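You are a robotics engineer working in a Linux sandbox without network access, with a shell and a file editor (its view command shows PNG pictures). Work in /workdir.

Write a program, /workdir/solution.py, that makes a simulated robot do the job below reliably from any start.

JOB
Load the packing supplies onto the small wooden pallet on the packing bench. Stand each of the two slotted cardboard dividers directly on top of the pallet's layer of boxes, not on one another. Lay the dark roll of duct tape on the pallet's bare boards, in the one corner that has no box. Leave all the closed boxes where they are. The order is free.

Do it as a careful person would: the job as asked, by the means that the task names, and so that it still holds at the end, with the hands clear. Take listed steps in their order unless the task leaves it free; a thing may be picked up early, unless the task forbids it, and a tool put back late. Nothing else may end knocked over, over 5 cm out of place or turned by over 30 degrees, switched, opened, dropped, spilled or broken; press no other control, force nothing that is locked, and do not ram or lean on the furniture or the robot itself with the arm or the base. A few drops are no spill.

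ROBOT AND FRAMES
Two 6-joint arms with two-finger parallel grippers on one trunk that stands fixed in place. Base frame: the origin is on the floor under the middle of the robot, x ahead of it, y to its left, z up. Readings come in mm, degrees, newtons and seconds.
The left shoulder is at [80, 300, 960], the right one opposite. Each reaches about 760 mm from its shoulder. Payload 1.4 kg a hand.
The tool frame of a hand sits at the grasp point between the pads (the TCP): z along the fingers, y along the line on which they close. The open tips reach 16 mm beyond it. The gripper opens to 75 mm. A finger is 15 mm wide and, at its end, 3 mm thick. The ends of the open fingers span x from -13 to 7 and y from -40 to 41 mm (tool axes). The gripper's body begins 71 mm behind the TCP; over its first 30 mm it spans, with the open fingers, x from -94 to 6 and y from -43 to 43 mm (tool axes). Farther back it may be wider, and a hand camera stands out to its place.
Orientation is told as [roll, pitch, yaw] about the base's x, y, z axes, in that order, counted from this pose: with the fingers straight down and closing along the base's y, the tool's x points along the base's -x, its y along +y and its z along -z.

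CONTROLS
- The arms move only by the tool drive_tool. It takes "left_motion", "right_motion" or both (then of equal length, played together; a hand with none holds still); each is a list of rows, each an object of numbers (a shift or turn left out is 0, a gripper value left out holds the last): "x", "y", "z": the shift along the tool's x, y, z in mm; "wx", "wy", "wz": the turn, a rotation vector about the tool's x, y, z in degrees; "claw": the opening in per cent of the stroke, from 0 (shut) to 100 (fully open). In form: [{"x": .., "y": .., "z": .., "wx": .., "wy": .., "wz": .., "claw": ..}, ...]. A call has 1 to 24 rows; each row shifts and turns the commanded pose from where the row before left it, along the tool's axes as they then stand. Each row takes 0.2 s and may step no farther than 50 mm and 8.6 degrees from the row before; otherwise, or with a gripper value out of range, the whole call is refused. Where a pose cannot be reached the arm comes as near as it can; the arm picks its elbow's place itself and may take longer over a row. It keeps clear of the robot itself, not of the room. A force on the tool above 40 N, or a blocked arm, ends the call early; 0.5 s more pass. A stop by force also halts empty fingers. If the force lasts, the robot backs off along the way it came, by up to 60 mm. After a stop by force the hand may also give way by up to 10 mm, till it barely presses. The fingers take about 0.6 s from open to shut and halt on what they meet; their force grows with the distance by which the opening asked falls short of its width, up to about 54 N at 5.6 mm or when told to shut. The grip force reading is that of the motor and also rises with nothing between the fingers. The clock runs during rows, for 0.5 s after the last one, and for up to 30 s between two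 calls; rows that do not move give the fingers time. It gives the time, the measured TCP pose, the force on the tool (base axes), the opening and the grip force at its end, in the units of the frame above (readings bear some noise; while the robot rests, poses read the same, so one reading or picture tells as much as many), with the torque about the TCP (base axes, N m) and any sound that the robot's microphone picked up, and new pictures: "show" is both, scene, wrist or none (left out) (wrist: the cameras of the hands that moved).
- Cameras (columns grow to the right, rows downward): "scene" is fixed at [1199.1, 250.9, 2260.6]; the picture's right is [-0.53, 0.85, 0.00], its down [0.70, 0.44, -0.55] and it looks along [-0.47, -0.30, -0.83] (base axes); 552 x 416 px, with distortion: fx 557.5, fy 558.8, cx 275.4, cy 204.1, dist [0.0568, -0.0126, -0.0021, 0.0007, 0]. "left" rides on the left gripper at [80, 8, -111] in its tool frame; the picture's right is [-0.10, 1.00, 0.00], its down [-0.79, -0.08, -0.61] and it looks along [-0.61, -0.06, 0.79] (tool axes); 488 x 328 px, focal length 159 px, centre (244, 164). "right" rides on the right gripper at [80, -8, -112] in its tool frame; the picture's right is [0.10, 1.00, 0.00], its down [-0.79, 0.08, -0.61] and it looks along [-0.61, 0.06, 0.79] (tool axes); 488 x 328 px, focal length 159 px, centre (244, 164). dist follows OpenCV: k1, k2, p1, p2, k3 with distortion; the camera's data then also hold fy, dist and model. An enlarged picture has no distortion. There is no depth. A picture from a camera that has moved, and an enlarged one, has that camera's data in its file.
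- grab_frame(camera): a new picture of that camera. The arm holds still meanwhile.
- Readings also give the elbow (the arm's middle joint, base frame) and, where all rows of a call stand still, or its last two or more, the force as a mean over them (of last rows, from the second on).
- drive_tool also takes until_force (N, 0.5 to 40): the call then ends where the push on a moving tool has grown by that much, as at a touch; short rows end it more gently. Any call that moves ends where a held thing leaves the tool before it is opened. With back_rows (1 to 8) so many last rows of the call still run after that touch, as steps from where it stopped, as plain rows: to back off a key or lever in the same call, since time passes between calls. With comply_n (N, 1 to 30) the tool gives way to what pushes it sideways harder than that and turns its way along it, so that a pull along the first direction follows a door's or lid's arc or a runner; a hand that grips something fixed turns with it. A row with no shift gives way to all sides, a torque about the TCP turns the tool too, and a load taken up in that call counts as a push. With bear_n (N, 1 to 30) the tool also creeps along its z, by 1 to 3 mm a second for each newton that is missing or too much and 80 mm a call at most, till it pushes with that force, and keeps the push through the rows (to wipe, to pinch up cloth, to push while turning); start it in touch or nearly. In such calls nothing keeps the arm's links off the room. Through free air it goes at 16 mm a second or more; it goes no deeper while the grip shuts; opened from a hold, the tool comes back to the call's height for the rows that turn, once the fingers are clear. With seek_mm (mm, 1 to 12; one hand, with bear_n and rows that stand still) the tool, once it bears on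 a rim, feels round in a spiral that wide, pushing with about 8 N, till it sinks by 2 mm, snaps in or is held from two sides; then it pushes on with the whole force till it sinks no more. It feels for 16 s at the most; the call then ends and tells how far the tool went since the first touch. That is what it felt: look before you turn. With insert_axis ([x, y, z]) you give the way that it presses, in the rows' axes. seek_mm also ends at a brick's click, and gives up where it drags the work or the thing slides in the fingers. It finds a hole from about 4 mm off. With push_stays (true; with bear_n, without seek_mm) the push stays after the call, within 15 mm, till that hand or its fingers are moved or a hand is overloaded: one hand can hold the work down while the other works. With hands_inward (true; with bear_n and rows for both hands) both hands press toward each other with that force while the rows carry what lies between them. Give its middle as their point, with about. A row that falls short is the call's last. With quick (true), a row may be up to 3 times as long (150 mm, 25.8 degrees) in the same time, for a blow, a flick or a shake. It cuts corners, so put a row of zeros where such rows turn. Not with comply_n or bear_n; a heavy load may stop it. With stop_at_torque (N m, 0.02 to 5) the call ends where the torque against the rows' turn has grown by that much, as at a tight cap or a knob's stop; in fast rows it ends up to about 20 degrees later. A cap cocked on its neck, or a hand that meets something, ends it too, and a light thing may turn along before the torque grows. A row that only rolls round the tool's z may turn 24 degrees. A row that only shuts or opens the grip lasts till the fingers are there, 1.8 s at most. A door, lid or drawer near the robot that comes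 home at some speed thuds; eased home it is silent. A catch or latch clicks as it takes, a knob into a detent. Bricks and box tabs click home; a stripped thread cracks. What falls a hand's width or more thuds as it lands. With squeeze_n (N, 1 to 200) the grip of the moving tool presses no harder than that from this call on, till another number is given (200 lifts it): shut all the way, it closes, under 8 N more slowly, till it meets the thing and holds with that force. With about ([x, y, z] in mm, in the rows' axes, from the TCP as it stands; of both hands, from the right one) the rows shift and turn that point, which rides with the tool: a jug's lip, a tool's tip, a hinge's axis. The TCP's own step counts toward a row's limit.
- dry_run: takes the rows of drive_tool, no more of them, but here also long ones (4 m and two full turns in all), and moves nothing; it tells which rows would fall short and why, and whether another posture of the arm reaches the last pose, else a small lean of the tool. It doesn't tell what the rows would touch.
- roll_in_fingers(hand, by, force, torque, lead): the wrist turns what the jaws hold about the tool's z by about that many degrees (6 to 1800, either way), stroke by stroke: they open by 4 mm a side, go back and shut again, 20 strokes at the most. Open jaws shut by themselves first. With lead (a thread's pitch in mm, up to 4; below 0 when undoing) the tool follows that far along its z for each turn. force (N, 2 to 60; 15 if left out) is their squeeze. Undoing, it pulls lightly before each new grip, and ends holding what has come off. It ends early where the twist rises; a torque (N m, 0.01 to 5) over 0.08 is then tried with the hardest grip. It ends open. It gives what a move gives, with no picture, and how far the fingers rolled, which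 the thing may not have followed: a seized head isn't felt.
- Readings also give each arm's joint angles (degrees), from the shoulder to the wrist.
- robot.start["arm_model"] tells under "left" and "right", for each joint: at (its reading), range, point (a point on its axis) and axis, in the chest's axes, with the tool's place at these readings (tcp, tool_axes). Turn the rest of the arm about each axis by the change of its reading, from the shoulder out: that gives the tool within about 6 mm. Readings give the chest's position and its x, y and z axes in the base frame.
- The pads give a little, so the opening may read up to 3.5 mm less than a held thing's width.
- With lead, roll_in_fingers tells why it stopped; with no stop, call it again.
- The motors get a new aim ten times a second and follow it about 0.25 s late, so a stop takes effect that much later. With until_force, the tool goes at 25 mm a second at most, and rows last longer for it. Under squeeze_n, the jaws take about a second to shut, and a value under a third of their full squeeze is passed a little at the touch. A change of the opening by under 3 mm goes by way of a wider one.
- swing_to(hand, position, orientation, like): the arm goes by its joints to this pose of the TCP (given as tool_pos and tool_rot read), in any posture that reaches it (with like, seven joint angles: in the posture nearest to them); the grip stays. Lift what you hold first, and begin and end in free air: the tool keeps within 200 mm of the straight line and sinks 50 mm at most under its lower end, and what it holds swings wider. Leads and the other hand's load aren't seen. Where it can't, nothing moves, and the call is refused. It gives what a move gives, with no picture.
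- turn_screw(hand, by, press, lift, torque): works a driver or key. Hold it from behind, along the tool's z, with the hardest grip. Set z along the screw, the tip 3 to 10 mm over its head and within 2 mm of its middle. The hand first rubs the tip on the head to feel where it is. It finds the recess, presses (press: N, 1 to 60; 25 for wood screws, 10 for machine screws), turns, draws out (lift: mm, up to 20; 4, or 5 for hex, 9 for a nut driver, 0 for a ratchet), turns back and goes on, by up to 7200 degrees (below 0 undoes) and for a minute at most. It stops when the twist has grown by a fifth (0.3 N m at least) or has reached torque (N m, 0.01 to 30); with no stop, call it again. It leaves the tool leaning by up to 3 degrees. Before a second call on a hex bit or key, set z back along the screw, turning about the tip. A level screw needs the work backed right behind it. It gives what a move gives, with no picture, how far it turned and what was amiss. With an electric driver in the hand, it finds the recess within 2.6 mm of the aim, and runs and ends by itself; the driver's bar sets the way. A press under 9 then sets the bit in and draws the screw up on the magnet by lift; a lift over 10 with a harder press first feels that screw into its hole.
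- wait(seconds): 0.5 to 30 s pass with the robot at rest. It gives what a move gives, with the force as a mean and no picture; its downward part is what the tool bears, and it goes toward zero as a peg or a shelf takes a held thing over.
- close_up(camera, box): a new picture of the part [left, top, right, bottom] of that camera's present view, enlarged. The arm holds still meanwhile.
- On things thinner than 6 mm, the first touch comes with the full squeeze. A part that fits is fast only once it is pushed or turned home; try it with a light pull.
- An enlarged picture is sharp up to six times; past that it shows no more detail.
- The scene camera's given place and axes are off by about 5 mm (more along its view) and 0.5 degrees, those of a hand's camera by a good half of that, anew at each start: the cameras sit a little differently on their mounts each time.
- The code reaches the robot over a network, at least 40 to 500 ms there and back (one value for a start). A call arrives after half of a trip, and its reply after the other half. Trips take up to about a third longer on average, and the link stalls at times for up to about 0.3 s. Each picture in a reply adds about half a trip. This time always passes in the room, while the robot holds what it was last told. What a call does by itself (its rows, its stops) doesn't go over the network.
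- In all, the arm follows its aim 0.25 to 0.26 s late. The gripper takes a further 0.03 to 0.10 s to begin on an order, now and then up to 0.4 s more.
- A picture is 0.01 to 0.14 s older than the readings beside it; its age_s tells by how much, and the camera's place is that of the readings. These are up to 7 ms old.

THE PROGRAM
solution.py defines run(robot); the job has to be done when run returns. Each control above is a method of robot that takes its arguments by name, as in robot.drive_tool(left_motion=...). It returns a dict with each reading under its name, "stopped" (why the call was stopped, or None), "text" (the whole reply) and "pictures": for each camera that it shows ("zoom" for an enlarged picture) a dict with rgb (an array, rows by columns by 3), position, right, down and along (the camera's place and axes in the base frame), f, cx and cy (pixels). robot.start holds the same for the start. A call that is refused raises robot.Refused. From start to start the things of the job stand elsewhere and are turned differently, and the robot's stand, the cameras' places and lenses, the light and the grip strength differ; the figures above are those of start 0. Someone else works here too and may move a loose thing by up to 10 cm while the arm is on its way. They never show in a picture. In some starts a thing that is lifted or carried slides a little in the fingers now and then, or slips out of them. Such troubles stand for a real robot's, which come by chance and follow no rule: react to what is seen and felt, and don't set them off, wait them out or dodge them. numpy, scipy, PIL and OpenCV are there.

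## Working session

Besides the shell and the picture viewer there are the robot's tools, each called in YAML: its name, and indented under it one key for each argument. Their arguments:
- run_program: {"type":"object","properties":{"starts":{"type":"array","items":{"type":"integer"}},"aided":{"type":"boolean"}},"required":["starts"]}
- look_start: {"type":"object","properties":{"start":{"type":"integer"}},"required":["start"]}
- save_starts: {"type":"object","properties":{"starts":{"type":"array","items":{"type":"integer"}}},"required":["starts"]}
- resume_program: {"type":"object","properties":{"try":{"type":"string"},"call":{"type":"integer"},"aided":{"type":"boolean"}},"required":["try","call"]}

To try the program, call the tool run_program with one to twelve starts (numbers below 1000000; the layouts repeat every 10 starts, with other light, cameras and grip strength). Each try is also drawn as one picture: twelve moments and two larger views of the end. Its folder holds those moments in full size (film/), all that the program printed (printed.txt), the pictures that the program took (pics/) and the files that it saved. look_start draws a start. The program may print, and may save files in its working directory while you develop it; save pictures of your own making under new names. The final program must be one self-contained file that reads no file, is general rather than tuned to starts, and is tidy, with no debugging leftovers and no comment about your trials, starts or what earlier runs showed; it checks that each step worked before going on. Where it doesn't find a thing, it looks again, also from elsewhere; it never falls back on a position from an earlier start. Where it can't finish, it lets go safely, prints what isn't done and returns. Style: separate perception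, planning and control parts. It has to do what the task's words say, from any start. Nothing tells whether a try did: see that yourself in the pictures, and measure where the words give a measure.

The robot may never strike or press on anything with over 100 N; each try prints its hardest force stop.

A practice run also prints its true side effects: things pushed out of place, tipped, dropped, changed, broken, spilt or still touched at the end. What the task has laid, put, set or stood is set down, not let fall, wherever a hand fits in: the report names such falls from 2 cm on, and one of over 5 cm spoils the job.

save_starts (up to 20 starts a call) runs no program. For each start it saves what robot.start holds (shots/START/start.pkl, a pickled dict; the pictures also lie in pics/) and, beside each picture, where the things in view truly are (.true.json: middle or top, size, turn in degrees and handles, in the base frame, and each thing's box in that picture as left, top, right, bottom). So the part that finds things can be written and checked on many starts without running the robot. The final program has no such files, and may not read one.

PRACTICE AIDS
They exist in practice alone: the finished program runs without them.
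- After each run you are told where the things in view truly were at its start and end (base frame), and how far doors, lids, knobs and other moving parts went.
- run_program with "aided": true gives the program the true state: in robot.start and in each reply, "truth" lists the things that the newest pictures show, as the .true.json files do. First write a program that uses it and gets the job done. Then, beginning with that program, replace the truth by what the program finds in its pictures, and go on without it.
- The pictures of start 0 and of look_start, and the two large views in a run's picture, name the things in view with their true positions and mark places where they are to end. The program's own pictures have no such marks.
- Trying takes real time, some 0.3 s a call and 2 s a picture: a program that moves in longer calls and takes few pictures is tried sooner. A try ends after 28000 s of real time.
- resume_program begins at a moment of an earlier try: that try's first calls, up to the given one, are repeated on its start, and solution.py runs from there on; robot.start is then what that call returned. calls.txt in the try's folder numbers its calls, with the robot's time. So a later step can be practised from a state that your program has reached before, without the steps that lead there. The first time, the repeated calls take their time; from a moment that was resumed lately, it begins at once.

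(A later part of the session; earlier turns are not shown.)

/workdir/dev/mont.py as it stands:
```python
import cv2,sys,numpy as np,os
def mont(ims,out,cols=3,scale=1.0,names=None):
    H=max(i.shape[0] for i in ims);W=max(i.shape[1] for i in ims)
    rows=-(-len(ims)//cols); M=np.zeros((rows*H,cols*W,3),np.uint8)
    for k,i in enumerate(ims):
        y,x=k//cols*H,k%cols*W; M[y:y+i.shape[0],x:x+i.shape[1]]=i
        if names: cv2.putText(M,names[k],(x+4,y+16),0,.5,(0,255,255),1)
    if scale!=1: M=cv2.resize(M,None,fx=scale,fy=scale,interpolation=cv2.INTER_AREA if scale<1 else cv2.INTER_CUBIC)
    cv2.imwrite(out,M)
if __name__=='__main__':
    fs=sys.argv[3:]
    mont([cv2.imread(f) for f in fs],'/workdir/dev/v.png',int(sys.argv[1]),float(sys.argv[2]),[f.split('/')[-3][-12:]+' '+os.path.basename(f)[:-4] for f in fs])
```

```bash
cd /workdir && wc -l src/* && cat src/70_job*
```

```text
  151 src/10_geometry.py
  384 src/20_vision.py
  265 src/30_world.py
  216 src/40_arm.py
  282 src/50_plan.py
  178 src/60_control.py
  255 src/70_job.py
   45 src/85_debug.py
    2 src/90_run.py
 1778 total
# ======================================================================================
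# The job
# ======================================================================================

UNKNOWN_BENCH = block(ORIGIN, [340, -1500, 0], [1500, 1500, 1190])  # kept clear of until the pallet is found
MOST_TRIES = 8


class Job:
    def __init__(self, robot):
        link = Link(robot)
        self.hands = [Hand(link, side) for side in ("right", "left")]
        self.eyes = Eyes(link, self.hands)
        self.things = [Thing(DIVIDER_SHAPE), Thing(DIVIDER_SHAPE), Thing(TAPE_SHAPE)]
        self.pallet = self.planner = None

    def space(self, hand, hold=None):
        solids = self.planner.solids(hand, hold and hold.thing) if self.planner else [UNKNOWN_BENCH]
        load = (hold.envelope(), self.planner.hazard) if hold else ()
        return Space(hand.arm, solids, hand.opening, *load)

    def go(self, hand, goal, hold=None, planned=None):
        """Takes a hand, perhaps with a thing in it, to a pose: by the stops of a planned way if that is still clear."""
        space, start, end = self.space(hand, hold), hand.joints, hand.arm.joints(goal)
        way = planned and [start, *planned[1:-1], end]
        if not (way and space.passable(way)):
            debug("new way", bool(planned))
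            way = space.route(start, end)
        if way is None:
            raise Setback(f"no clear way for the {hand.side} hand")
        debug("route", hand.side, [hand.arm.pose(r).p.round() for r in way[1:]])
        hand.travel(way)

    def park(self, hand, swing=50.0):
        """Takes an empty hand up and aside, out of the scene camera's way."""
        heading = swing * np.sign(hand.arm.base[1])
        goal = Pose(hand.arm.base + turn(heading * Z) @ [310, 0, 280], tool_axes(heading, 72))
        if miss(hand.pose, goal) > 30:
            self.go(hand, goal)
            hand.anchor(np.zeros(6))

    def look_from(self, hand, target, reach=290, pitch=60):
        heading = bearing(target - hand.arm.base)
        self.go(hand, Pose(hand.arm.base + turn(heading * Z) @ [reach, 0, 320], tool_axes(heading, pitch)))

    def pallet_searches(self):
        """What each search for the pallet finds: with the arms parked in several ways, then from each hand."""
        for swing in (50.0, 75.0, 25.0):
            for hand in self.hands:
                self.park(hand, swing)
            yield self.eyes.find_pallet()
        for hand in self.hands:
            self.look_from(hand, hand.arm.base + X, 260)
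            yield self.eyes.find_pallet(hand)
            self.park(hand)

    def find_pallet(self):
        """Finds the pallet, and has both hands look at it to learn where they are."""
        self.pallet = next(filter(None, self.pallet_searches()), None)
        if self.pallet is None:
            raise Setback("the pallet is not to be seen")
        self.planner = Planner(self.hands, self.pallet, self.things)
        debug("pallet", self.pallet.pose.p, self.pallet.pose.yaw, self.pallet.shape.free)
        for hand, doubt in zip(self.hands, (10.0, 4.0)):
            for reach in (290, 260):
                self.look_from(hand, self.pallet.pose.p, reach)
                if self.eyes.tie(hand, self.pallet, doubt):
                    break
            self.park(hand)
            debug("pallet", self.pallet.pose.p, self.pallet.pose.yaw, self.pallet.shape.free)

    def survey(self):
        """Finds all things anew; for one that doesn't show, it moves the arms and then looks from the hands."""
        for thing in self.things:
            thing.seen = False
        for swing in (50.0, 75.0):
            for hand in self.hands:
                self.park(hand, swing)
            self.eyes.survey(self.pallet, self.things)
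            if all(thing.seen for thing in self.things):
                break
        for hand in self.hands:
            for missing in (thing for thing in self.things if not thing.seen):
                self.look_from(hand, missing.pose.p if missing.pose else hand.arm.base + X)
                self.eyes.survey(self.pallet, self.things, hand)
            self.park(hand)
        for thing in self.things:
            thing.pose = thing.pose if thing.seen else None
        self.planner.note_supplies()
        debug("survey", [f"{t.name} {t.seen} {t.pose.p if t.pose else None} {t.pose.yaw if t.pose else 0:.0f};" for t in self.things])

    def give_up(self, hand, why):
        self.planner.in_vain.append(hand.pose)
        raise Setback(why)

    def close_in(self, thing, hand, stage):
        """Brings a hand to a stage of a grip, and has its camera confirm that it is there."""
        for _ in range(3):
            hand.reach(thing.pose @ stage.pose, stage.within, stage.stride)
            if not self.eyes.follow(hand, thing, self.pallet.boxes(), self.cover(thing)):
                self.give_up(hand, f"the {thing.name} doesn't show where it was")
            if miss(hand.pose, thing.pose @ stage.pose) < 1.3 * stage.within:
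                return
        if miss(hand.pose, thing.pose @ stage.pose) > 2.5 * stage.within:
            self.give_up(hand, f"the {hand.side} hand doesn't get to the {thing.name}")

    def approach(self, thing):
        """Plans a move and looks at the thing from the hand that is to make it; then plans by that nearer view."""
        hands = self.hands
        for _ in range(2):
            move = self.planner.plan(thing, hands)
            if move is None:
                raise Setback(f"no hand can take the {thing.name} to its place")
            debug("plan", thing.name, thing.pose.p, move.hand.side, move.grip.pose.p, "pitch", move.grip.pitch, move.place and move.place.p, move.place and move.place.yaw)
            hands = [move.hand]
            move.hand.set_opening(move.grip.opening)
            self.go(move.hand, thing.pose @ move.grip.stages[0].pose)
            self.close_in(thing, move.hand, move.grip.stages[0])
        return move

    def pick(self, thing, hand, grip):
        """Closes in on a thing stage by stage and grips it; backs out again if that fails."""
        passed = [hand.pose]
        try:
            for stage in grip.stages[1:]:
                self.close_in(thing, hand, stage)
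                passed.append(hand.pose)
            debug_grip(self, hand, thing, grip)
            hold = Hold(hand, thing, grip, hand.pose.inverse() @ thing.pose)
            hand.set_opening(0)
            debug("grip", hand.opening, hand._reading("finger_force"))
            if not hand.holds(grip.widths):
                self.give_up(hand, f"the fingers missed the {thing.name}")
            return hold
        except Setback:
            hand.set_opening(grip.opening)
            for pose in reversed(passed):
                hand.reach(pose, 10.0)
            raise

    def cover(self, thing):
        return self.pallet.cover(self.things, thing)

    def check(self, hold):
        """Makes sure that a thing is still held, and notes how it lies in the fingers now."""
        hand, thing = hold.hand, hold.thing
        held = hand.holds(hold.grip.widths) and self.eyes.in_fingers(hand, thing.shape, hold.held, self.cover(thing))
        if not hand.holds(hold.grip.widths):
            raise Setback(f"the {thing.name} slipped out")
        if not held:
            raise Setback(f"the {thing.name} doesn't show in the fingers")
        hold.held = held
        debug("held", hold.hand.opening, hold.pose.tilt, hold.held.inverse().p, "pitch", 180 - hold.held.inverse().tilt, "swing", hold.swing)

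    def set_down(self, hold, place, planned):
        """Carries a held thing over its place and lowers it under the cameras' eyes."""
        hand, thing, swing, sightings = hold.hand, hold.thing, hold.swing, 0
        self.go(hand, hold.arrival(place), hold, planned)
        for height in (HOVER - 10, HOVER / 2, 8.0):
            self.check(hold)
            if hold.swing > swing + 10:
                raise Setback(f"the {thing.name} has swung down in the fingers")
            sightings += self.eyes.locate_load(hand, thing.shape, hold.held, self.cover(thing), 1 / (sightings + 1))
            debug("hover", hold.pose.p - place.p, hold.pose.tilt)
            hand.reach(hold.over(place, height), 2.5, 15.0)
        self.land(hold, place)

    def land(self, hold, place):
        """Lowers a thing that hangs just over a place till it rests there."""
        hold.hand.press_down(hold.hand.pose.p[2] - hold.over(place).p[2] + 16)
        debug("down", hold.pose.p - place.p)
        debug_truth(self, hold.thing, hold.hand)

    def let_go(self, hold):
        """Opens the fingers and draws them out the way that they came in; farther from a thing that leans on them.

        The hand rises a little first, since its camera hangs just over the boxes.
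        """
        hand, grip, start = hold.hand, hold.grip, hold.hand.pose
        rest = start @ hold.over(ORIGIN).inverse()
        hold.thing.pose = Pose.upright(rest.p, rest.yaw)
        hand.set_opening(min(grip.opening, 50.0))
        for stage in grip.stages[:0:-1]:
            back = hold.thing.pose.R @ (stage.pose.p - grip.pose.p)
            with noting_setbacks():
                hand.reach(start.shifted(back + unit(back) * hold.swing + max(12 - back[2], 0) * Z), 7.0, 30.0)

    def deliver(self, hold, place):
        """Lifts a gripped thing and sets it down: at its place, else at another, else straight below the hand."""
        hand, thing = hold.hand, hold.thing
        lifted = thing.pose @ hold.grip.then
        planned = self.space(hand, hold).route(hand.arm.joints(lifted), hand.arm.joints(hold.arrival(place)))
        for attempt, places in enumerate(self.planner.choices(hold, place)):
            with noting_setbacks():
                if attempt == 0:
                    hand.reach(lifted, 8.0, 15.0)
                self.check(hold)
                if attempt == 0 and hold.loose and thing.tries <= MOST_TRIES // 2:
                    print(f"The {thing.name} sits loosely in the fingers and is put back for a new grip.")
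                    hand.reach(hold.over(thing.pose, 8.0), 2.5, 15.0)
                    self.land(hold, thing.pose)
                    return
                place = self.planner.place_for(hold, places)
                if place:
                    self.set_down(hold, place, planned if attempt == 0 else None)
                    return
            debug_truth(self, thing, hand)
            if not hand.holds(hold.grip.widths):
                return
        hand.press_down(350.0, 8.0)

    def bring(self, thing):
        thing.tries += 1
        move = self.approach(thing)
        hold = self.pick(thing, move.hand, move.grip)
        try:
            if move.place:
                self.deliver(hold, move.place)
            else:
                move.hand.reach(thing.pose @ move.grip.then, 4.0, 10.0)
        finally:
            self.let_go(hold)

    def next_thing(self):
        """A thing that is still to be moved and bears no other: dividers first, unless they keep failing."""
        waiting = [thing for thing in self.things
                   if thing.seen and thing.tries < MOST_TRIES and not self.pallet.holds(thing)
                   and not any(thing.bears(other) for other in self.things)]
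        return min(waiting, key=lambda thing: (thing.tries // 3, thing.shape is TAPE_SHAPE), default=None)

    def load_pallet(self):
        """Looks, brings one thing and looks again, until a look shows nothing more to do."""
        for _ in range(len(self.things) * MOST_TRIES + 3):
            with noting_setbacks():
                self.survey()
                thing = self.next_thing()
                if thing is None:
                    return
                self.bring(thing)

    def report(self):
        undone = [thing for thing in self.things if not (self.pallet and self.pallet.holds(thing))]
        for thing in undone:
            print(f"Not done: {thing.name}", "not in its place." if thing.seen else "not seen at the last look.")
        if not undone:
            print("Done: both dividers stand on the boxes and the tape lies in the free corner.")

    def work(self):
        for _ in range(2):
            with noting_setbacks():
                self.find_pallet()
            if self.pallet:
                self.load_pallet()
                break
        self.report()
```

```bash
cd /workdir && python3 dev/mont.py 3 1 runs/040_start245/fit054.jpg runs/040_start245/fit055.jpg runs/040_start245/fit063.jpg runs/040_start245/fit065.jpg runs/040_start245/fit073.jpg runs/040_start245/fit081.jpg; cat src/20_vision.py
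```

```text
# ======================================================================================
# Perception: fitting outlines to pictures
# ======================================================================================

STEP, LIGHT, DARK = range(3)  # an edge shows as a step in colour, a light line or a dark line
WAYS = 12                     # directions of edges that are told apart


class View:
    """A picture and the camera that took it."""

    def __init__(self, picture, correction=ORIGIN):
        axes = np.column_stack([picture["right"], picture["down"], picture["along"]])
        self.pose = correction @ Pose(np.array(picture["position"], float), Rotation.from_matrix(axes).as_matrix())
        self.focal = np.array([picture["f"], picture.get("fy", picture["f"])], float)
        self.centre = np.array([picture["cx"], picture["cy"]], float)
        self.dist = np.array(picture.get("dist", np.zeros(5)), float)
        self.size = np.array(picture["rgb"].shape[1::-1])
        self.rgb = picture["rgb"]
        logs = np.log(cv2.GaussianBlur(self.rgb.astype(np.float32), (0, 0), 0.6) + 15)
        red, green, blue = logs.transpose(2, 0, 1)
        self.image = np.dstack([(red + green + blue) / 3, 1.2 * (red - green), 0.9 * (green - blue)])

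    def depth(self, points):
        return self.pose.local(points)[..., 2]

    def project(self, points):
        local = self.pose.local(points)
        x, y = np.moveaxis(local[..., :2] / np.maximum(local[..., 2:], 1.0), -1, 0)
        k1, k2, p1, p2, k3 = self.dist
        r = np.minimum(x * x + y * y, 1.0)
        gain = 1 + r * (k1 + r * (k2 + r * k3))
        bent = [x * gain + 2 * p1 * x * y + p2 * (r + 2 * x * x), y * gain + p1 * (r + 2 * y * y) + 2 * p2 * x * y]
        return np.stack(bent, -1) * self.focal + self.centre - 0.5

    def shows(self, points, border=2):
        pixels = self.project(points)
        return (self.depth(points) > 15) & ((pixels > border) & (pixels < self.size - 1 - border)).all(-1)

    def sample(self, pixels):
        """The picture's brightness and two colour values at these pixels."""
        flat = pixels.reshape(pixels.shape[0], -1, 2).astype(np.float32)
        values = cv2.remap(self.image, flat, None, cv2.INTER_LINEAR, borderMode=cv2.BORDER_REPLICATE)
        return values.reshape(*pixels.shape[:-1], 3)

    def unexplained(self, points, things):
        """Which points are in view and don't show on the outline of one of these things."""
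        mask = np.ones(self.size[::-1], np.uint8)
        for thing in things:
            ends = thing.shape.seen_from(thing.pose.local(self.pose.p))[:, :6].reshape(-1, 2, 3)
            ends = thing.pose(ends)[self.shows(thing.pose(ends), -30).all(1)]
            cv2.polylines(mask, list(np.rint(self.project(ends)).astype(np.int32)), False, 0, 4)
        return cv2.remap(mask, self.project(points).astype(np.float32), None, cv2.INTER_NEAREST) * self.shows(points)

    def window(self, points, margin):
        """The box [left, top, right, bottom] round these points, for a close-up."""
        pixels = self.project(points)
        low, high = np.clip(pixels.min(0) - margin, 0, self.size), np.clip(pixels.max(0) + margin, 0, self.size)
        span = self.size * np.clip(((high - low) / self.size).max(), 1 / 5.5, 1.0)
        corner = np.clip((low + high - span) / 2, 0, self.size - span)
        return [int(v) for v in (*corner, *(corner + span))]


def pieces(start, end, kind, weight=1.0, length=20.0):
    """An edge cut into short pieces: rows of start, end, kind and weight (how surely it shows)."""
    start, end = np.array(start, float), np.array(end, float)
    stops = np.linspace(start, end, max(1, round(np.linalg.norm(end - start) / length)) + 1)
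    return np.column_stack([stops[:-1], stops[1:], np.tile([kind, weight], (len(stops) - 1, 1))])


def circle(radius, height, kind, count=28):
    angles = np.linspace(0, 2 * np.pi, count + 1)
    radius *= 1 + (np.pi / count) ** 2 / 3
    stops = np.column_stack([radius * np.cos(angles), radius * np.sin(angles), np.full(count + 1, height)])
    return np.column_stack([stops[:-1], stops[1:], np.tile([kind, 1.0], (count, 1))])


def middles(edges):
    return (edges[:, :3] + edges[:, 3:6]) / 2


def unhidden(edges, solids, eye, frame=ORIGIN):
    points, hidden = frame(middles(edges)), np.zeros(len(edges), bool)
    for solid in solids:
        hidden |= solid.hides(points, eye)
    return edges[~hidden]


class DividerShape:
    """A long panel along y through two cross panels; the origin is in the middle of its foot."""
    name = "divider"
    line_width = PANEL_THICKNESS + 1
    height = DIVIDER[2]
    symmetry = 180
    swings = (17, 34, 51)  # how far it may swing down in a pinch

    def __init__(self):
        self.panels = [(Pose.upright([0, 0, 0], 90), DIVIDER[1] / 2, 0.0)]  # frame, half length, rounding on top
        self.panels += [(Pose.upright([0, side * CROSS_PANEL_Y, 0]), DIVIDER[0] / 2, 14.0) for side in (-1, 1)]
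        self.top = np.vstack([self._rim(panel, 0, self.height, LIGHT) for panel in self.panels])
        self.foot = np.vstack([frame(np.linspace(-half, half, 9)[:, None] * X) for frame, half, _ in self.panels])
        self.points = np.vstack([self.foot + share * self.height * Z for share in (0, 0.5, 1)])

    @staticmethod
    def _rim(panel, face, height, kind, weight=1.0):
        frame, half, rounded = panel
        inner, outer = (8.0, half - 0.7 * rounded) if rounded else (0.0, half)
        return np.vstack([pieces(frame([side * inner, face, height]), frame([side * outer, face, height]), kind, weight)
                          for side in (-1, 1)])

    def solids(self, pose):
        return [block(pose @ frame, [-half, -1, 0], [half, 1, self.height]) for frame, half, _ in self.panels]

    def seen_from(self, eye):
        edges = []
        for panel in self.panels:
            frame, half, rounded = panel
            along, across, up = frame.local(eye)
            near = np.copysign(PANEL_THICKNESS / 2, across)
            for height, lead, weight in ((self.height, up - self.height, 1.0), (0.0, -up, 0.4)):
                cut_shows = lead > 0.2 * np.linalg.norm(eye)
                edges.append(self._rim(panel, 0 if cut_shows else near, height, LIGHT if cut_shows else STEP, weight))
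            for end in (-half, half):
                face, weight = (near, 1.0) if along / end < 1 else (-near, 0.7)
                edges.append(pieces(frame([end, face, 4]), frame([end, face, self.height - 4 - rounded]), STEP, weight))
            if rounded:
                crease = [np.copysign(PANEL_THICKNESS / 2, along), near]
                edges.append(pieces(frame([*crease, 8]), frame([*crease, self.height - 8]), STEP, 0.3))
        return unhidden(np.vstack(edges), [Block(s.pose, s.half - 0.9) for s in self.solids(ORIGIN)], eye)


class TapeShape:
    """A dark ring with a light core; the origin is in the middle of its lower face."""
    name = "tape"
    line_width = CORE_RADIUS - HOLE_RADIUS
    height = TAPE_HEIGHT
    symmetry = 0
    swings = ()

    def __init__(self):
        core = (CORE_RADIUS + HOLE_RADIUS) / 2
        self.top, self.bottom = (np.vstack([circle(TAPE_RADIUS, z, STEP), circle(core, z, LIGHT)])
                                 for z in (self.height, 0))
        self.points = np.vstack([circle(TAPE_RADIUS, z, STEP, 16)[:, :3] for z in (0, self.height)])

    def solids(self, pose):
        return [block(pose @ Pose.upright([0, 0, 0], yaw), [-TAPE_RADIUS, -24, 0], [TAPE_RADIUS, 24, self.height])
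                for yaw in (0, 45, 90, 135)]

    def seen_from(self, eye):
        seen = []
        for face, lead in ((self.top, eye[2] - self.height), (self.bottom, -eye[2])):
            facing = (face[:, 6] == STEP) & (unit(middles(face)[:, :2]) @ eye[:2] > TAPE_RADIUS)
            seen.append(face if lead > 0.12 * np.linalg.norm(eye) else face[facing])
        reach = np.linalg.norm(eye[:2])
        if reach > 1.5 * TAPE_RADIUS:
            for side in (-1, 1):
                foot = turn((bearing(eye) + side * np.degrees(np.arccos(TAPE_RADIUS / reach))) * Z) @ X * TAPE_RADIUS
                seen.append(pieces(foot + 2 * Z, foot + (self.height - 2) * Z, STEP, length=9.0))
        return np.vstack(seen)


class LayerShape:
    """Three by three boxes, less one corner; the origin is in the middle of their top."""
    line_width = 6.0
    height = 0.0
    symmetry = 180

    def __init__(self, free=None):
        self.free = free
        cells = [(i, j) for i in (-1, 0, 1) for j in (-1, 0, 1) if (i, j) != free]
        edges = []
        for cell in cells:
            for axis, side in ((0, -1), (0, 1), (1, -1), (1, 1)):
                out, along = np.eye(3)[axis] * side, np.eye(3)[1 - axis] * (BOX[1 - axis] / 2 - 4)
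                middle = np.array([*(cell * BOX_PITCH), 0])
                if tuple(cell + out[:2]) not in cells:
                    middle += out * (BOX[axis] / 2 - 0.5)
                    edges.append(pieces(middle - along, middle + along, STEP, length=30.0))
                elif side > 0:
                    middle += out * BOX_PITCH[axis] / 2
                    edges.append(pieces(middle - along, middle + along, DARK, length=30.0))
        self.top = np.vstack(edges)
        self.points = middles(self.top)

    def seen_from(self, eye):
        return self.top


def edge_responses(sample, flank):
    """How plainly a step, a light line and a dark line show; sample(d) gives the colours d across the edge."""
    middle, before, after = sample(0)[..., 0], sample(-flank)[..., 0], sample(flank)[..., 0]
    step = np.sqrt(np.square(sample(1.0) - sample(-1.0)).sum(-1))
    lines = middle - np.maximum(before, after), np.minimum(before, after) - middle
    return [step, *(1.5 * np.maximum(line, 0) for line in lines)]


def edge_maps(image, flank):
    """For each kind and direction of edge, how surely each pixel of an image shows one (0 to 1)."""
    def slid(source, way):
        return cv2.warpAffine(source, np.column_stack([np.eye(2), way]), source.shape[1::-1],
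                              borderMode=cv2.BORDER_REPLICATE)

    maps = np.zeros((3, WAYS, *image.shape[:2]), np.float32)
    for way in range(WAYS):
        along, across = turn(way * 180 / WAYS * Z)[:2, :2].T
        smooth = (slid(image, -2.5 * along) + image + slid(image, 2.5 * along)) / 3
        maps[:, way] = edge_responses(lambda d: slid(smooth, d * across), flank)
    return maps ** 2 / (maps ** 2 + 0.12 ** 2)


def widened(strength, blur):
    """How near each pixel is to an edge, beyond what its surroundings give by chance."""
    width = 2 * int(blur) + 1
    near = cv2.GaussianBlur(cv2.dilate(strength, np.ones((width, width))), (0, 0), blur / 2)
    return near - 0.7 * cv2.blur(near, (4 * width + 13,) * 2)


def way_of(directions):
    return np.rint(bearing(directions) * WAYS / 180).astype(int) % WAYS


def freedom(shift, lift, yaw, tilt):
    """Twists (turn, shift) whose sizes say how far a guess may be off in each way."""
    sizes = np.array([tilt, tilt, yaw, shift, shift, lift], float)
    return np.diag(sizes)[sizes > 0]


class Outline:
    """The pieces of a shape's edges that one picture would show if the shape had a certain pose."""

    def __init__(self, shape, pose, view, solids, border=2):
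        edges = unhidden(shape.seen_from(pose.local(view.pose.p)), solids, view.pose.p, pose)
        start, end = view.project(pose(edges[:, :3])), view.project(pose(edges[:, 3:6]))
        keep = view.shows(pose(middles(edges)), border) & (np.linalg.norm(end - start, axis=1) > 1.5)
        self.view, self.start, self.end = view, start[keep], end[keep]
        self.points, self.kind, self.weight = pose(middles(edges[keep])), edges[keep, 6].astype(int), edges[keep, 7]
        self.normal = unit(self.end - self.start) @ [[0, 1], [-1, 0]]
        self.flank = 1.3 + 0.6 * shape.line_width * view.focal[0] / view.depth(self.points)

    def moved(self, twists, pivot):
        """The pieces' pixels after each of many twists about a pivot."""
        turned = (self.points - pivot) @ np.swapaxes(turn(twists[:, :3]), 1, 2)
        return self.view.project(turned + pivot + twists[:, None, 3:])

    def slope(self, twists, pivot):
        """By how many pixels each twist moves each piece across itself."""
        shifts = self.moved(twists / 100, pivot) - self.view.project(self.points)
        return 100 * np.einsum("tpk,pk->pt", shifts, self.normal)

    def overlap(self, maps, twists, pivot, blur):
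        """For each twist, the weight of the pieces that it lays near fitting edges."""
        columns, rows = np.moveaxis(np.rint(self.moved(twists, pivot)).astype(int) + 1, -1, 0)
        columns, rows = np.clip(columns, 0, self.view.size[0] + 1), np.clip(rows, 0, self.view.size[1] + 1)
        ways, total = way_of(self.end - self.start), 0.0
        for kind, way in set(zip(self.kind, ways)):
            group = (self.kind == kind) & (ways == way)
            total += np.pad(widened(maps[kind, way], blur), 1)[rows[:, group], columns[:, group]] @ self.weight[group]
        return total

    def crossings(self, reach=12):
        """The strength and the exact offset of the edges that lie beside each piece, pixel by pixel."""
        offsets = np.arange(-reach - 1, reach + 2)
        line = self.start[:, None] + np.linspace(0.05, 0.95, 7)[:, None] * (self.end - self.start)[:, None]

        def sample(shift):
            across = (offsets + np.reshape(shift, (-1, 1)))[..., None] * self.normal[:, None]
            return self.view.sample(line[:, None] + across[:, :, None]).mean(2)

        response = np.choose(self.kind[:, None], edge_responses(sample, self.flank))
        left, here, right = response[:, :-2], response[:, 1:-1], response[:, 2:]
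        strength = np.where((here >= left) & (here > right), here ** 2 / (here ** 2 + 0.07 ** 2), 0)
        vertex = 0.5 * (right - left) / np.maximum(2 * here - left - right, 1e-6)
        return strength, offsets[1:-1] + np.clip(vertex, -0.5, 0.5)


@dataclass
class Fit:
    pose: Pose
    support: float  # share of the visible outline that the pictures bear out, beyond chance
    extent: float   # weight of the outline's pieces that are in view

    def good(self, least=0.55):
        return self.support > least and self.extent > 12


def best_of(fits, least=0.55):
    """The best of the fits that have this much support, or None."""
    return max((fit for fit in fits if fit.good(least)), key=lambda fit: fit.support, default=None)


class Fitter:
    """Finds the pose near a guess at which a shape's outline lies on the edges in some pictures.

    A pose is told as a move: so many of each twist about the pivot, from the guess.
    """

    def __init__(self, shape, guess, views, twists, solids=(), pivot=None):
        self.shape, self.guess, self.views, self.solids = shape, guess, views, solids
        self.twists = np.linalg.qr(twists, mode="r")
        self.pivot = guess(shape.height * Z) if pivot is None else pivot

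    def best(self):
        fits = [(self._polish(move), move) for move in self._search()]
        nothing = Fit(self.guess, 0.0, 0.0), 0.0
        return max(fits, key=lambda pair: pair[0].support - 0.004 * np.square(pair[1]).sum(), default=nothing)[0]

    def _pose(self, move):
        twist = move @ self.twists
        return self.guess.turned(twist[:3], self.pivot).shifted(twist[3:])

    def _outlines(self, pose, border=2):
        outlines = [Outline(self.shape, pose, view, self.solids, border) for view in self.views]
        return [outline for outline in outlines if len(outline.points) >= 6]

    def _search(self, count=4):
        """A few distinct moves that lay the outline near edges, by a narrowing random search."""
        outlines, rng, size = self._outlines(self.guess, -30), np.random.default_rng(0), len(self.twists)
        if not outlines:
            return []
        maps = [edge_maps(outline.view.image, np.median(outline.flank)) for outline in outlines]
        slope = np.vstack([outline.slope(self.twists, self.pivot) for outline in outlines])
        metric, weight = slope.T @ slope / len(slope), sum(outline.weight.sum() for outline in outlines)
        moves = 1.3 * rng.standard_normal((8000, size))
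        for blur in np.geomspace(np.clip(np.sqrt(metric.trace()) / 5, 1.5, 8), 1.0, 6):
            score = sum(o.overlap(m, moves @ self.twists, self.pivot, blur) for o, m in zip(outlines, maps)) / weight
            ranked, best = moves[np.argsort(0.004 * (moves ** 2).sum(1) - score)], []
            while len(ranked) and len(best) < 20:
                best.append(ranked[0])
                apart = ranked - ranked[0]
                ranked = ranked[((apart @ metric) * apart).sum(1) > max(blur, 2.5) ** 2]
            spread = np.linalg.cholesky(np.linalg.inv(metric * size / (1.5 * blur) ** 2 + 3 * np.eye(size)))
            moves = np.vstack([best, np.repeat(best, 100, 0) + rng.standard_normal((100 * len(best), size)) @ spread.T])
        return best[:count]

    def _polish(self, move):
        """The fit that least squares on the nearest edges reach from a move."""
        for blurs in ((3.0, 2.5, 2.0), (2.0, 1.5, 1.2), (1.2, 1.0, 1.0), ()):
            outlines = self._outlines(self._pose(move))
            if not outlines:
                return Fit(self.guess, 0.0, 0.0)
            strength, offset = (np.vstack(part) for part in zip(*(outline.crossings() for outline in outlines)))
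            slope = np.vstack([o.slope(self.twists, self.pivot + move @ self.twists[:, 3:]) for o in outlines])
            weight, step = np.concatenate([outline.weight for outline in outlines]), np.zeros(len(move))
            for blur in blurs:
                pull = strength * np.exp(-0.5 * ((offset - (slope @ step)[:, None]) / blur) ** 2)
                target = np.take_along_axis(offset, pull.argmax(1)[:, None], 1)[:, 0]
                weighted = slope.T * weight * pull.max(1)
                step = np.linalg.solve(weighted @ slope + 0.5 * np.eye(len(move)), weighted @ target - 0.5 * move)
            move = move + step
        borne, *beside = (np.average((strength * np.exp(-0.5 * ((offset - shift) / 1.3) ** 2)).max(1), weights=weight)
                          for shift in (0, -11, -8, -5, 5, 8, 11))
        return Fit(self._pose(move), (borne - np.mean(beside)) / (1 - np.mean(beside)), weight.sum())


def candidates(shape, view, foot, area, count, known=(), cell=4.0, yaw_step=4.0):
    """Likely upright poses of a shape with its origin at height `foot`, found by the edges of its top.

    Gives pairs of score and pose. `area` is [[x, y], [x, y]], two corners of where its middle may be.
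    The edges of the known things don't count.
    """
    pad = int(np.linalg.norm(middles(shape.top)[:, :2], axis=1).max() / cell) + 2
    xs, ys = (np.arange(low - pad * cell, high + pad * cell, cell / 2) for low, high in zip(*area))
    grid = np.stack([*np.meshgrid(xs, ys), np.full((len(ys), len(xs)), foot + shape.height)], -1)
    maps = edge_maps(view.sample(view.project(grid)), 1.5 + shape.line_width / cell) * view.unexplained(grid, known)
    kinds = shape.top[:, 6].astype(int)
    near = {kind: [widened(each, 1.0)[::2, ::2].copy() for each in maps[kind]] for kind in set(kinds)}
    rows, columns = len(ys[::2]) - 2 * pad, len(xs[::2]) - 2 * pad
    best, best_yaw = np.full((rows, columns), -1.0), np.zeros((rows, columns))
    for yaw in np.arange(-shape.symmetry / 2, shape.symmetry / 2, yaw_step) if shape.symmetry else [0.0]:
        turned = Pose.upright([0, 0, 0], yaw)
        spots = np.rint(turned(middles(shape.top))[:, :2] / cell).astype(int) + pad
        score = sum(near[kind][way][j:j + rows, i:i + columns] for (i, j), kind, way
                    in zip(spots, kinds, way_of(turned(shape.top[:, 3:6] - shape.top[:, :3])))) / len(spots)
        best_yaw[score > best] = yaw
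        best = np.maximum(best, score)
    found = []
    for _ in range(count):
        j, i = np.unravel_index(best.argmax(), best.shape)
        found.append((best[j, i], Pose.upright([xs[2 * (i + pad)], ys[2 * (j + pad)], foot], best_yaw[j, i])))
        best[max(j - 6, 0):j + 7, max(i - 6, 0):i + 7] = -1
    return found
```

```bash
cd /workdir && cat src/30_world.py src/60_control.py
```

```text
# ======================================================================================
# Perception: what stands where
# ======================================================================================

DIVIDER_SHAPE, TAPE_SHAPE = DividerShape(), TapeShape()
WORK_AREA = [[280, -750], [1050, 750]]


@dataclass(eq=False)
class Thing:
    shape: object
    pose: Pose = None    # where it was last known to be
    seen: bool = False   # whether the last look bore that out
    rough: bool = False  # whether only a hand's camera has shown it, from afar
    tries: int = 0       # how often a hand has gone for it

    @property
    def name(self):
        return self.shape.name

    def solids(self):
        return self.shape.solids(self.pose) if self.pose else []

    def bears(self, other):
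        if not other.seen:
            return False
        offset = other.pose.p - self.pose(self.shape.height * Z)
        return abs(offset[2]) < 25 and np.linalg.norm(offset) < 130


def solids_of(things, without=None):
    return [solid for thing in things if thing is not without for solid in thing.solids()]


class Pallet:
    """The pallet with its layer of boxes, and the bench that it stands on."""

    def __init__(self, shape, pose):
        self.shape, self.pose = shape, pose
        self.stands = []  # room for the box on the bench that the tape was found lying on

    @property
    def top(self):
        return self.pose.p[2]

    @property
    def boards(self):
        return self.top - BOX[2]

    @property
    def bench(self):
        return self.boards - PALLET[2]

    @property
    def corner(self):
        """The middle of the free corner, on the boards."""
        return self.pose([*(self.shape.free * BOX_PITCH), -BOX[2]])

    def boxes(self):
        """The layer as two overlapping blocks that leave out the free corner."""
        free, outer = np.array(self.shape.free), BOX_PITCH + BOX[:2] / 2
        ends = (np.where(np.arange(2) == axis, BOX[:2] / 2, outer) * free for axis in (0, 1))
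        return [block(self.pose, [*(-outer * free), -BOX[2]], [*end, 0]) for end in ends]

    def solids(self):
        x, y, _ = PALLET / 2
        under = self.bench - self.top
        bench = block(self.pose, [-x - 50, -1500, under - 60], [1200, 1500, under])
        return [*self.boxes(), *self.stands, block(self.pose, [-x, -y, under], [x, y, -BOX[2]]), bench]

    def cover(self, things, without=None):
        """What may hide a thing from a camera far off, apart from the arms."""
        return self.boxes() + self.stands + solids_of(things, without)

    def margin_on_layer(self, pose):
        """How far inside the layer's outline a divider's foot is."""
        points = pose(DIVIDER_SHAPE.foot)
        return -np.min([Block(box.pose, box.half + 1e3 * Z).distance(points) for box in self.boxes()], 0).max()

    def off_gaps(self, pose):
        """How far a divider's long panel is from lying along a gap between the boxes, into which it could sink."""
        ends = self.pose.local(pose(DIVIDER[1] / 2 * np.array([Y, -Y])))[:, :2]
        return min(np.abs(ends - side * BOX_PITCH / 2).max(0).min() for side in (-1, 1))

    def holds(self, thing):
        """Whether a thing was seen to rest where the job wants it."""
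        if not thing.seen or thing.pose.tilt > 6:
            return False
        if thing.shape is DIVIDER_SHAPE:
            return abs(thing.pose.p[2] - self.top) < 15 and self.margin_on_layer(thing.pose) > 0
        off = np.abs((thing.pose.p - self.corner) @ self.pose.R)
        return bool((off < [22, 45, 15]).all())


class Camera:
    """The scene camera, or the camera of a hand."""

    def __init__(self, link, hand=None):
        self.link, self.hand, self.name = link, hand, hand.side if hand else "scene"
        self.correction = ORIGIN            # takes the camera from its stated place to its true one
        self.sure = 0.68 if hand else 0.58  # the support from which a thing counts as found
        self.whole = None

    def look(self):
        if self.hand:
            self.link.call("wait", seconds=0.5)
        picture = self.link.call("grab_frame", camera=self.name)["pictures"][self.name]
        if self.hand:
            self.correction = self.hand.pose @ self.hand.read.inverse()
        self.whole = View(picture, self.correction)
        return self.whole

    def close_up(self, points, margin):
        """A new, enlarged picture of some points, with `margin` mm round them."""
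        window = self.whole.window(points, margin * self.whole.focal[0] / max(self.whole.depth(points).mean(), 50))
        return View(self.link.call("close_up", camera=self.name, box=window)["pictures"]["zoom"], self.correction)


class Eyes:
    """Finds the pallet and the things, and tells the arms where they truly are."""

    def __init__(self, link, hands):
        self.hands, self.scene = hands, Camera(link)
        self.on = {hand: Camera(link, hand) for hand in hands}

    def _arms(self, camera):
        return [hand.fingers() if hand is camera.hand else hand.body() for hand in self.hands]

    def _layer_near(self, guesses, twists):
        """The shape and the fit of the layer that the scene camera bears out best, near any of these guesses."""
        fits = [(shape, Fitter(shape, guess, [self.scene.whole], twists, self._arms(self.scene)).best())
                for shape in map(LayerShape, product((-1, 1), repeat=2)) for guess in guesses]
        return max(fits, key=lambda pair: pair[1].support * pair[1].good(0.0))

    def find_pallet(self, hand=None):
        """The pallet, or None; a hand's camera may lead the search. Levels the scene camera by the layer of boxes."""
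        self.scene.look()
        searched = self.on[hand].look() if hand else self.scene.whole
        found = [candidates(LayerShape(), searched, top, WORK_AREA, 1, cell=6.0, yaw_step=3.0)[0]
                 for top in range(870, 1300, 40)]
        guesses = [pose for _, pose in sorted(found, key=lambda pair: -pair[0])[:6 if hand else 1]]
        shape, fit = self._layer_near(guesses, freedom(15, 25, 2, 0))
        if not fit.good(0.8):  # it may lie a box off
            guesses = [fit.pose @ Pose.upright([*(step * BOX_PITCH), 0]) for step in product((-1, 0, 1), repeat=2)]
            shape, fit = self._layer_near(guesses, freedom(4, 6, 0.5, 0))
        debug("layer", shape.free, fit)
        if not fit.good():
            return None
        views = [self.scene.close_up(fit.pose(shape.points[shape.points[:, 1] * side > -20]), 15) for side in (-1, 1)]
        fit = Fitter(shape, fit.pose, views, freedom(4, 8, 0.5, 0.4), self._arms(self.scene)).best()
        if not fit.good():
            return None
        level = Pose.upright(fit.pose.p, fit.pose.yaw)
        self.scene.correction = level @ fit.pose.inverse() @ self.scene.correction
        return Pallet(shape, level)

    def tie(self, hand, pallet, doubt):
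        """Makes a hand's camera and the scene camera, which may be `doubt` mm off, agree on the pallet."""
        layer = Thing(pallet.shape, pallet.pose)
        if not self.follow(hand, layer, doubt=freedom(doubt, doubt, 0.3, 0.2)):
            return False
        shift = layer.pose.p - pallet.pose.p
        self.scene.correction, pallet.pose = self.scene.correction.shifted(shift), pallet.pose.shifted(shift)
        return True

    def _measure(self, camera, shape, guess, twists, solids, pivot=None, margin=25):
        """Fits a shape in a close-up."""
        if camera.whole.shows(guess(shape.points)).mean() < 0.4:
            return Fit(guess, 0.0, 0.0)
        view = camera.close_up(guess(shape.points), margin)
        fit = Fitter(shape, guess, [view], twists, [*solids, *self._arms(camera)], pivot).best()
        debug_fit("measure", shape, guess, fit, view)
        return fit

    def _search(self, camera, shape, feet, solids, known):
        """The pose of an upright thing of this shape, at any of these heights and not a known one, or None."""
        view, yaw = camera.whole, 2.0 if shape.symmetry else 0.0
        found = [pair for foot in feet for pair in candidates(shape, view, foot, WORK_AREA, 3, known)]
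        fits = [Fitter(shape, pose, [view], freedom(5, 3, yaw, 0), [*solids, *self._arms(camera)]).best()
                for _, pose in sorted(found, key=lambda pair: -pair[0])[:6]]
        debug("rough", shape.name, fits)
        fits = [self._measure(camera, shape, fit.pose, freedom(4, 6, yaw, 1.5), solids)
                for fit in sorted(fits, key=lambda fit: -fit.support)[:3] if fit.good(0.35)]
        fit = best_of(fits, camera.sure)
        return fit and fit.pose

    def survey(self, pallet, things, hand=None):
        """Looks for each thing that isn't marked as seen: first where it was, then everywhere."""
        camera = self.on[hand] if hand else self.scene
        camera.look()
        for thing in things:
            if thing.pose and not thing.seen:
                fit = self._measure(camera, thing.shape, thing.pose, freedom(7, 5, 3, 2), pallet.cover(things, thing))
                if fit.good(camera.sure):
                    thing.pose, thing.seen, thing.rough = fit.pose, True, bool(hand)
        for thing in things:
            if thing.seen:
                continue
            seen = [other for other in things if other.seen]
            alike = [other for other in seen if other.shape is thing.shape]
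            if any(abs(other.pose.p[2] - pallet.bench - DIVIDER[2]) < 20 for other in alike):
                pose = alike[0].pose.shifted(-DIVIDER[2] * Z)  # only a divider can bear another at that height
            else:
                feet = [pallet.bench, pallet.bench + BOX[2], pallet.top]
                feet += [pallet.bench + DIVIDER[2]] * (thing.shape is DIVIDER_SHAPE)
                pose = self._search(camera, thing.shape, feet, pallet.cover(seen), seen)
            if pose:
                thing.pose, thing.seen, thing.rough = pose, True, bool(hand)

    def _sight(self, hand, shape, guess, twists, solids=()):
        """Fits a shape in the newest picture of a hand's camera."""
        camera = self.on[hand]
        fit = Fitter(shape, guess, [camera.whole], twists, [*solids, *self._arms(camera)], hand.pose.p).best()
        debug_fit("sight", shape, guess, fit, camera.whole, hand)
        return fit

    def _still_there(self, thing, solids):
        self.scene.look()
        fit = self._measure(self.scene, thing.shape, thing.pose, freedom(5, 4, 2, 1), solids)
        return fit.good() and fit.pose.distance_to(thing.pose) < 15

    def follow(self, hand, thing, solids=(), cover=(), doubt=freedom(5, 5, 1.5, 0.4)):
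        """Looks at a resting thing from a hand and corrects the poses of both. False if it isn't there.

        The solids may hide the thing from the hand, the cover from the scene camera.
        """
        doubt = freedom(20, 12, 4, 2) if thing.rough else doubt
        self.on[hand].look()
        fit = self._sight(hand, thing.shape, thing.pose, np.vstack([hand.doubt(), doubt]), solids)
        if not fit.good(0.5):
            return False
        if fit.pose.distance_to(thing.pose) > 18 and not (thing.rough or self._still_there(thing, cover)):
            return False
        from_hand = hand.pose.inverse() @ fit.pose
        if not hand.learn(fit.pose.twist_to(thing.pose, hand.pose.p), doubt, fit.good(0.7)):
            return False
        thing.pose, thing.rough = hand.pose @ from_hand, False
        return True

    def in_fingers(self, hand, shape, held, solids):
        """How a thing lies in the fingers now: its pose in the tool frame, or None.

        If it has swung so far that it blinds the hand's camera, the scene camera tells the angle.
        """
        guesses, twists = [hand.pose @ swung(held, angle) for angle in (0, *shape.swings)], freedom(7, 7, 6, 6)
        self.on[hand].look()
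        fits = [self._sight(hand, shape, guesses[0], twists)]
        if not fits[0].good(0.7):
            fits += [self._sight(hand, shape, guess, twists) for guess in guesses[1:]]
        fit = best_of(fits)
        if fit:
            return hand.pose.inverse() @ fit.pose
        self.scene.look()
        fits = [self._measure(self.scene, shape, guess, twists, solids, hand.pose.p, 40) for guess in guesses]
        fit = best_of(fits, 0.5)
        return fit and swung(held, turn_vector(hand.pose.R.T @ fit.pose.R @ held.R.T)[1])

    def locate_load(self, hand, shape, held, solids, trust):
        """Finds a held thing with the scene camera and corrects the hand's pose by this share of the error."""
        guess, doubt = hand.pose @ held, freedom(3, 3, 1, 1)
        self.scene.look()
        fit = self._measure(self.scene, shape, guess, np.vstack([hand.doubt() / 1.5, doubt]), solids, hand.pose.p, 40)
        return fit.good(0.5) and hand.learn(trust * guess.twist_to(fit.pose, hand.pose.p), doubt / 2, fit.good(0.7))


# ======================================================================================
# Control
# ======================================================================================

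STROKE = 75.0
JOINT_DOUBT = np.array([1.2, 1.0, 1.2, 3.0, 2.2, 2.5])  # how far the joints may truly be from their readings
FRICTION = np.array([0.2, 0.7, 0.4, 0.45, 0.2, 0.25])   # how far a joint trails its command while it moves
MOST_SAG = np.array([1.5, 3.0, 2.5, 5.5, 3.0, 3.0])     # how far weight may hold a joint off its command
FINE_JOINTS = [0, 3, 4, 5]                              # shoulder and elbow stick and jump; these don't


def miss(tool, aim):
    """How far a tool is off its aim. Along and between the fingers it counts half, and a few degrees don't."""
    return np.linalg.norm(aim.local(tool.p) * [1, 0.5, 0.5]) + 2 * max(tool.angle_to(aim) - 3, 0)


class Setback(Exception):
    """A step didn't work as meant; the job looks again and goes on from what it sees."""


@contextmanager
def noting_setbacks():
    try:
        yield
    except Setback as setback:
        print(f"Setback: {setback}.")


class Link:
    """Calls the robot's controls and keeps the newest readings."""

    def __init__(self, robot):
        self.robot, self.readings = robot, dict(robot.start)

    def call(self, control, **arguments):
        try:
            reply = getattr(self.robot, control)(**arguments)
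        except self.robot.Refused as refusal:
            raise Setback(f"{control} was refused: {refusal}") from None
        self.readings.update(reply)
        return reply


class Hand:
    """One arm with its gripper. Poses given to it and told by it are true ones, as far as the cameras have shown."""

    def __init__(self, link, side):
        self.link, self.side = link, side
        self.nominal = Arm(link.robot.start, side)  # the arm as the readings tell it
        self.arm = Arm(link.robot.start, side)      # the arm with its joints' offsets
        self.command = self.joints                  # the soft joints trail this
        self.sag = np.zeros(6)                      # by this much apart from friction

    def _reading(self, name):
        return self.link.readings[f"{self.side}_{name}"]

    @property
    def read(self):
        spin = Rotation.from_euler("xyz", self._reading("tool_rot"), degrees=True).as_matrix()
        return Pose(np.array(self._reading("tool_pos"), float), spin @ FINGERS_DOWN)

    @property
    def joints(self):
        return self.nominal.joints(self.read)

    @property
    def pose(self):
        return self.arm.pose(self.joints)

    @property
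    def opening(self):
        return self._reading("opening")

    def holds(self, widths):
        """Whether the fingers squeeze something this wide; if they have gone slack, they are shut again first."""
        for _ in range(3):
            if self._reading("finger_force") > 25:
                break
            self.set_opening(0)
        return widths[0] < self.opening < widths[1]

    def body(self):
        return self.arm.body(self.joints, self.opening)

    def fingers(self):
        """The parts of the hand that its own camera has in view."""
        balls = self.arm.hand_balls(self.opening)[:-2]
        return Balls(self.pose(balls[:, :3]), balls[:, 3])

    def doubt(self):
        """Twists about the tool's place that the joints' doubt amounts to."""
        return self.arm.twists(self.joints) * JOINT_DOUBT[:, None]

    def learn(self, twist, other_doubt, plainly_seen):
        """Takes the joints' share of a seen error into their offsets. False if it is too large to be believed."""
        shares = np.linalg.lstsq(np.vstack([self.doubt(), other_doubt]).T, twist, rcond=None)[0]
        debug("learn", self.side, twist, np.linalg.norm(shares), (self.nominal.zero - self.arm.zero + JOINT_DOUBT * shares[:6]) * self.arm.sign)
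        if np.linalg.norm(shares) > (9.0 if plainly_seen else 4.5):
            return False
        self.arm.zero = self.arm.zero - JOINT_DOUBT * shares[:6]
        return True

    def _drive(self, rows):
        stopped = self.link.call("drive_tool", **{f"{self.side}_motion": rows})["stopped"]
        if stopped:
            self.command = self.joints
            raise Setback(f"the {self.side} hand was stopped: {stopped}")

    def _steer(self, command, step):
        """Takes the command evenly to these joint angles, by rows of up to `step` mm."""
        postures = self.nominal.sweep(self.command, command, step, 1.5 + step / 5)
        poses = [self.nominal.pose(joints) for joints in postures]
        rows = [dict(zip(("x", "y", "z", "wx", "wy", "wz"), map(float, (*a.local(b.p), *turn_vector(a.R.T @ b.R)))))
                for a, b in zip(poses, poses[1:])]
        self.command = command
        for first in range(0, len(rows), 24):
            self._drive(rows[first:first + 24])

    def anchor(self, sag):
        """Commands the arm to stay where it is, since the robot may have given up a command it couldn't follow."""
        self.command, self.sag = self.joints + sag, sag
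        pose = self.nominal.pose(self.command)
        angles = Rotation.from_matrix(pose.R @ FINGERS_DOWN).as_euler("xyz", degrees=True)
        self.link.call("swing_to", hand=self.side, position=pose.p.tolist(), orientation=angles.tolist(),
                       like=list(self._reading("joint angles")))

    def _move_joints(self, wanted, step):
        """One move toward joint angles, with the command as far beyond them as the joints will trail."""
        before = self.joints
        self.sag = np.clip(self.sag, self.command - before - FRICTION, self.command - before + FRICTION)
        self.sag = np.clip(self.sag, -MOST_SAG, MOST_SAG)
        lead = self.sag + np.clip(2 * (wanted - before), -FRICTION, FRICTION)
        self._steer(np.clip(wanted + lead, self.arm.low + 1, self.arm.high - 1), step)
        if (np.abs(self.command - self.joints) > MOST_SAG + 3).any():
            self.anchor(self.sag)
            raise Setback(f"the {self.side} hand fell short of its way")
        moved = self.joints - before
        felt = self.command - self.joints - FRICTION * np.sign(moved)
        self.sag = np.where(np.abs(moved) > 1.0, (self.sag + felt) / 2, self.sag)

    def _nudge(self, pose, step, within):
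        """One move toward a pose; the fine joints alone make it if they can come near enough."""
        trimmed, weight = self.joints, np.array([0.7, 0.7, 0.7, 1, 1, 1])
        error = self.pose.twist_to(pose, self.pose.p) * weight
        effects = self.arm.twists(trimmed)[FINE_JOINTS] * weight
        trimmed[FINE_JOINTS] += np.linalg.lstsq(effects.T, error, rcond=None)[0]
        self._move_joints(trimmed if miss(self.arm.pose(trimmed), pose) < within else self.arm.joints(pose), step)

    def travel(self, way):
        """Passes through postures without fine correction."""
        for joints in way[1:]:
            self._move_joints(joints, 27.0)

    def reach(self, pose, within, stride=25.0):
        """Goes straight to a pose in strides, correcting after each, and as near as it can."""
        start = self.pose
        twist = start.twist_to(pose, start.p)
        count = int(max(np.linalg.norm(twist[3:]), 3 * np.linalg.norm(twist[:3])) / stride) + 1
        for share in np.arange(1, count) / count:
            self._nudge(start.turned(share * twist[:3], start.p).shifted(share * twist[3:]), stride / 2.5, 2.0)
        for _ in range(6):
            if miss(self.pose, pose) < within:
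                return
            self._nudge(pose, stride / 2.5, min(0.8 * within, 3.0))

    def press_down(self, depth, step=3.0):
        """Lowers the tool by up to `depth`, till it no longer follows the command."""
        start, lead, heights = self.pose, self.command - self.joints, [self.pose.p[2]]
        for drop in np.arange(step, depth + step, step):
            self._steer(self.arm.joints(start.shifted(-drop * Z)) + lead, step)
            heights.append(self.pose.p[2])
            if len(heights) > 4 and heights[-5] - heights[-1] < step:
                break

    def set_opening(self, opening):
        self._drive([{"claw": float(np.clip(100 * opening / STROKE, 0, 100))}])
```

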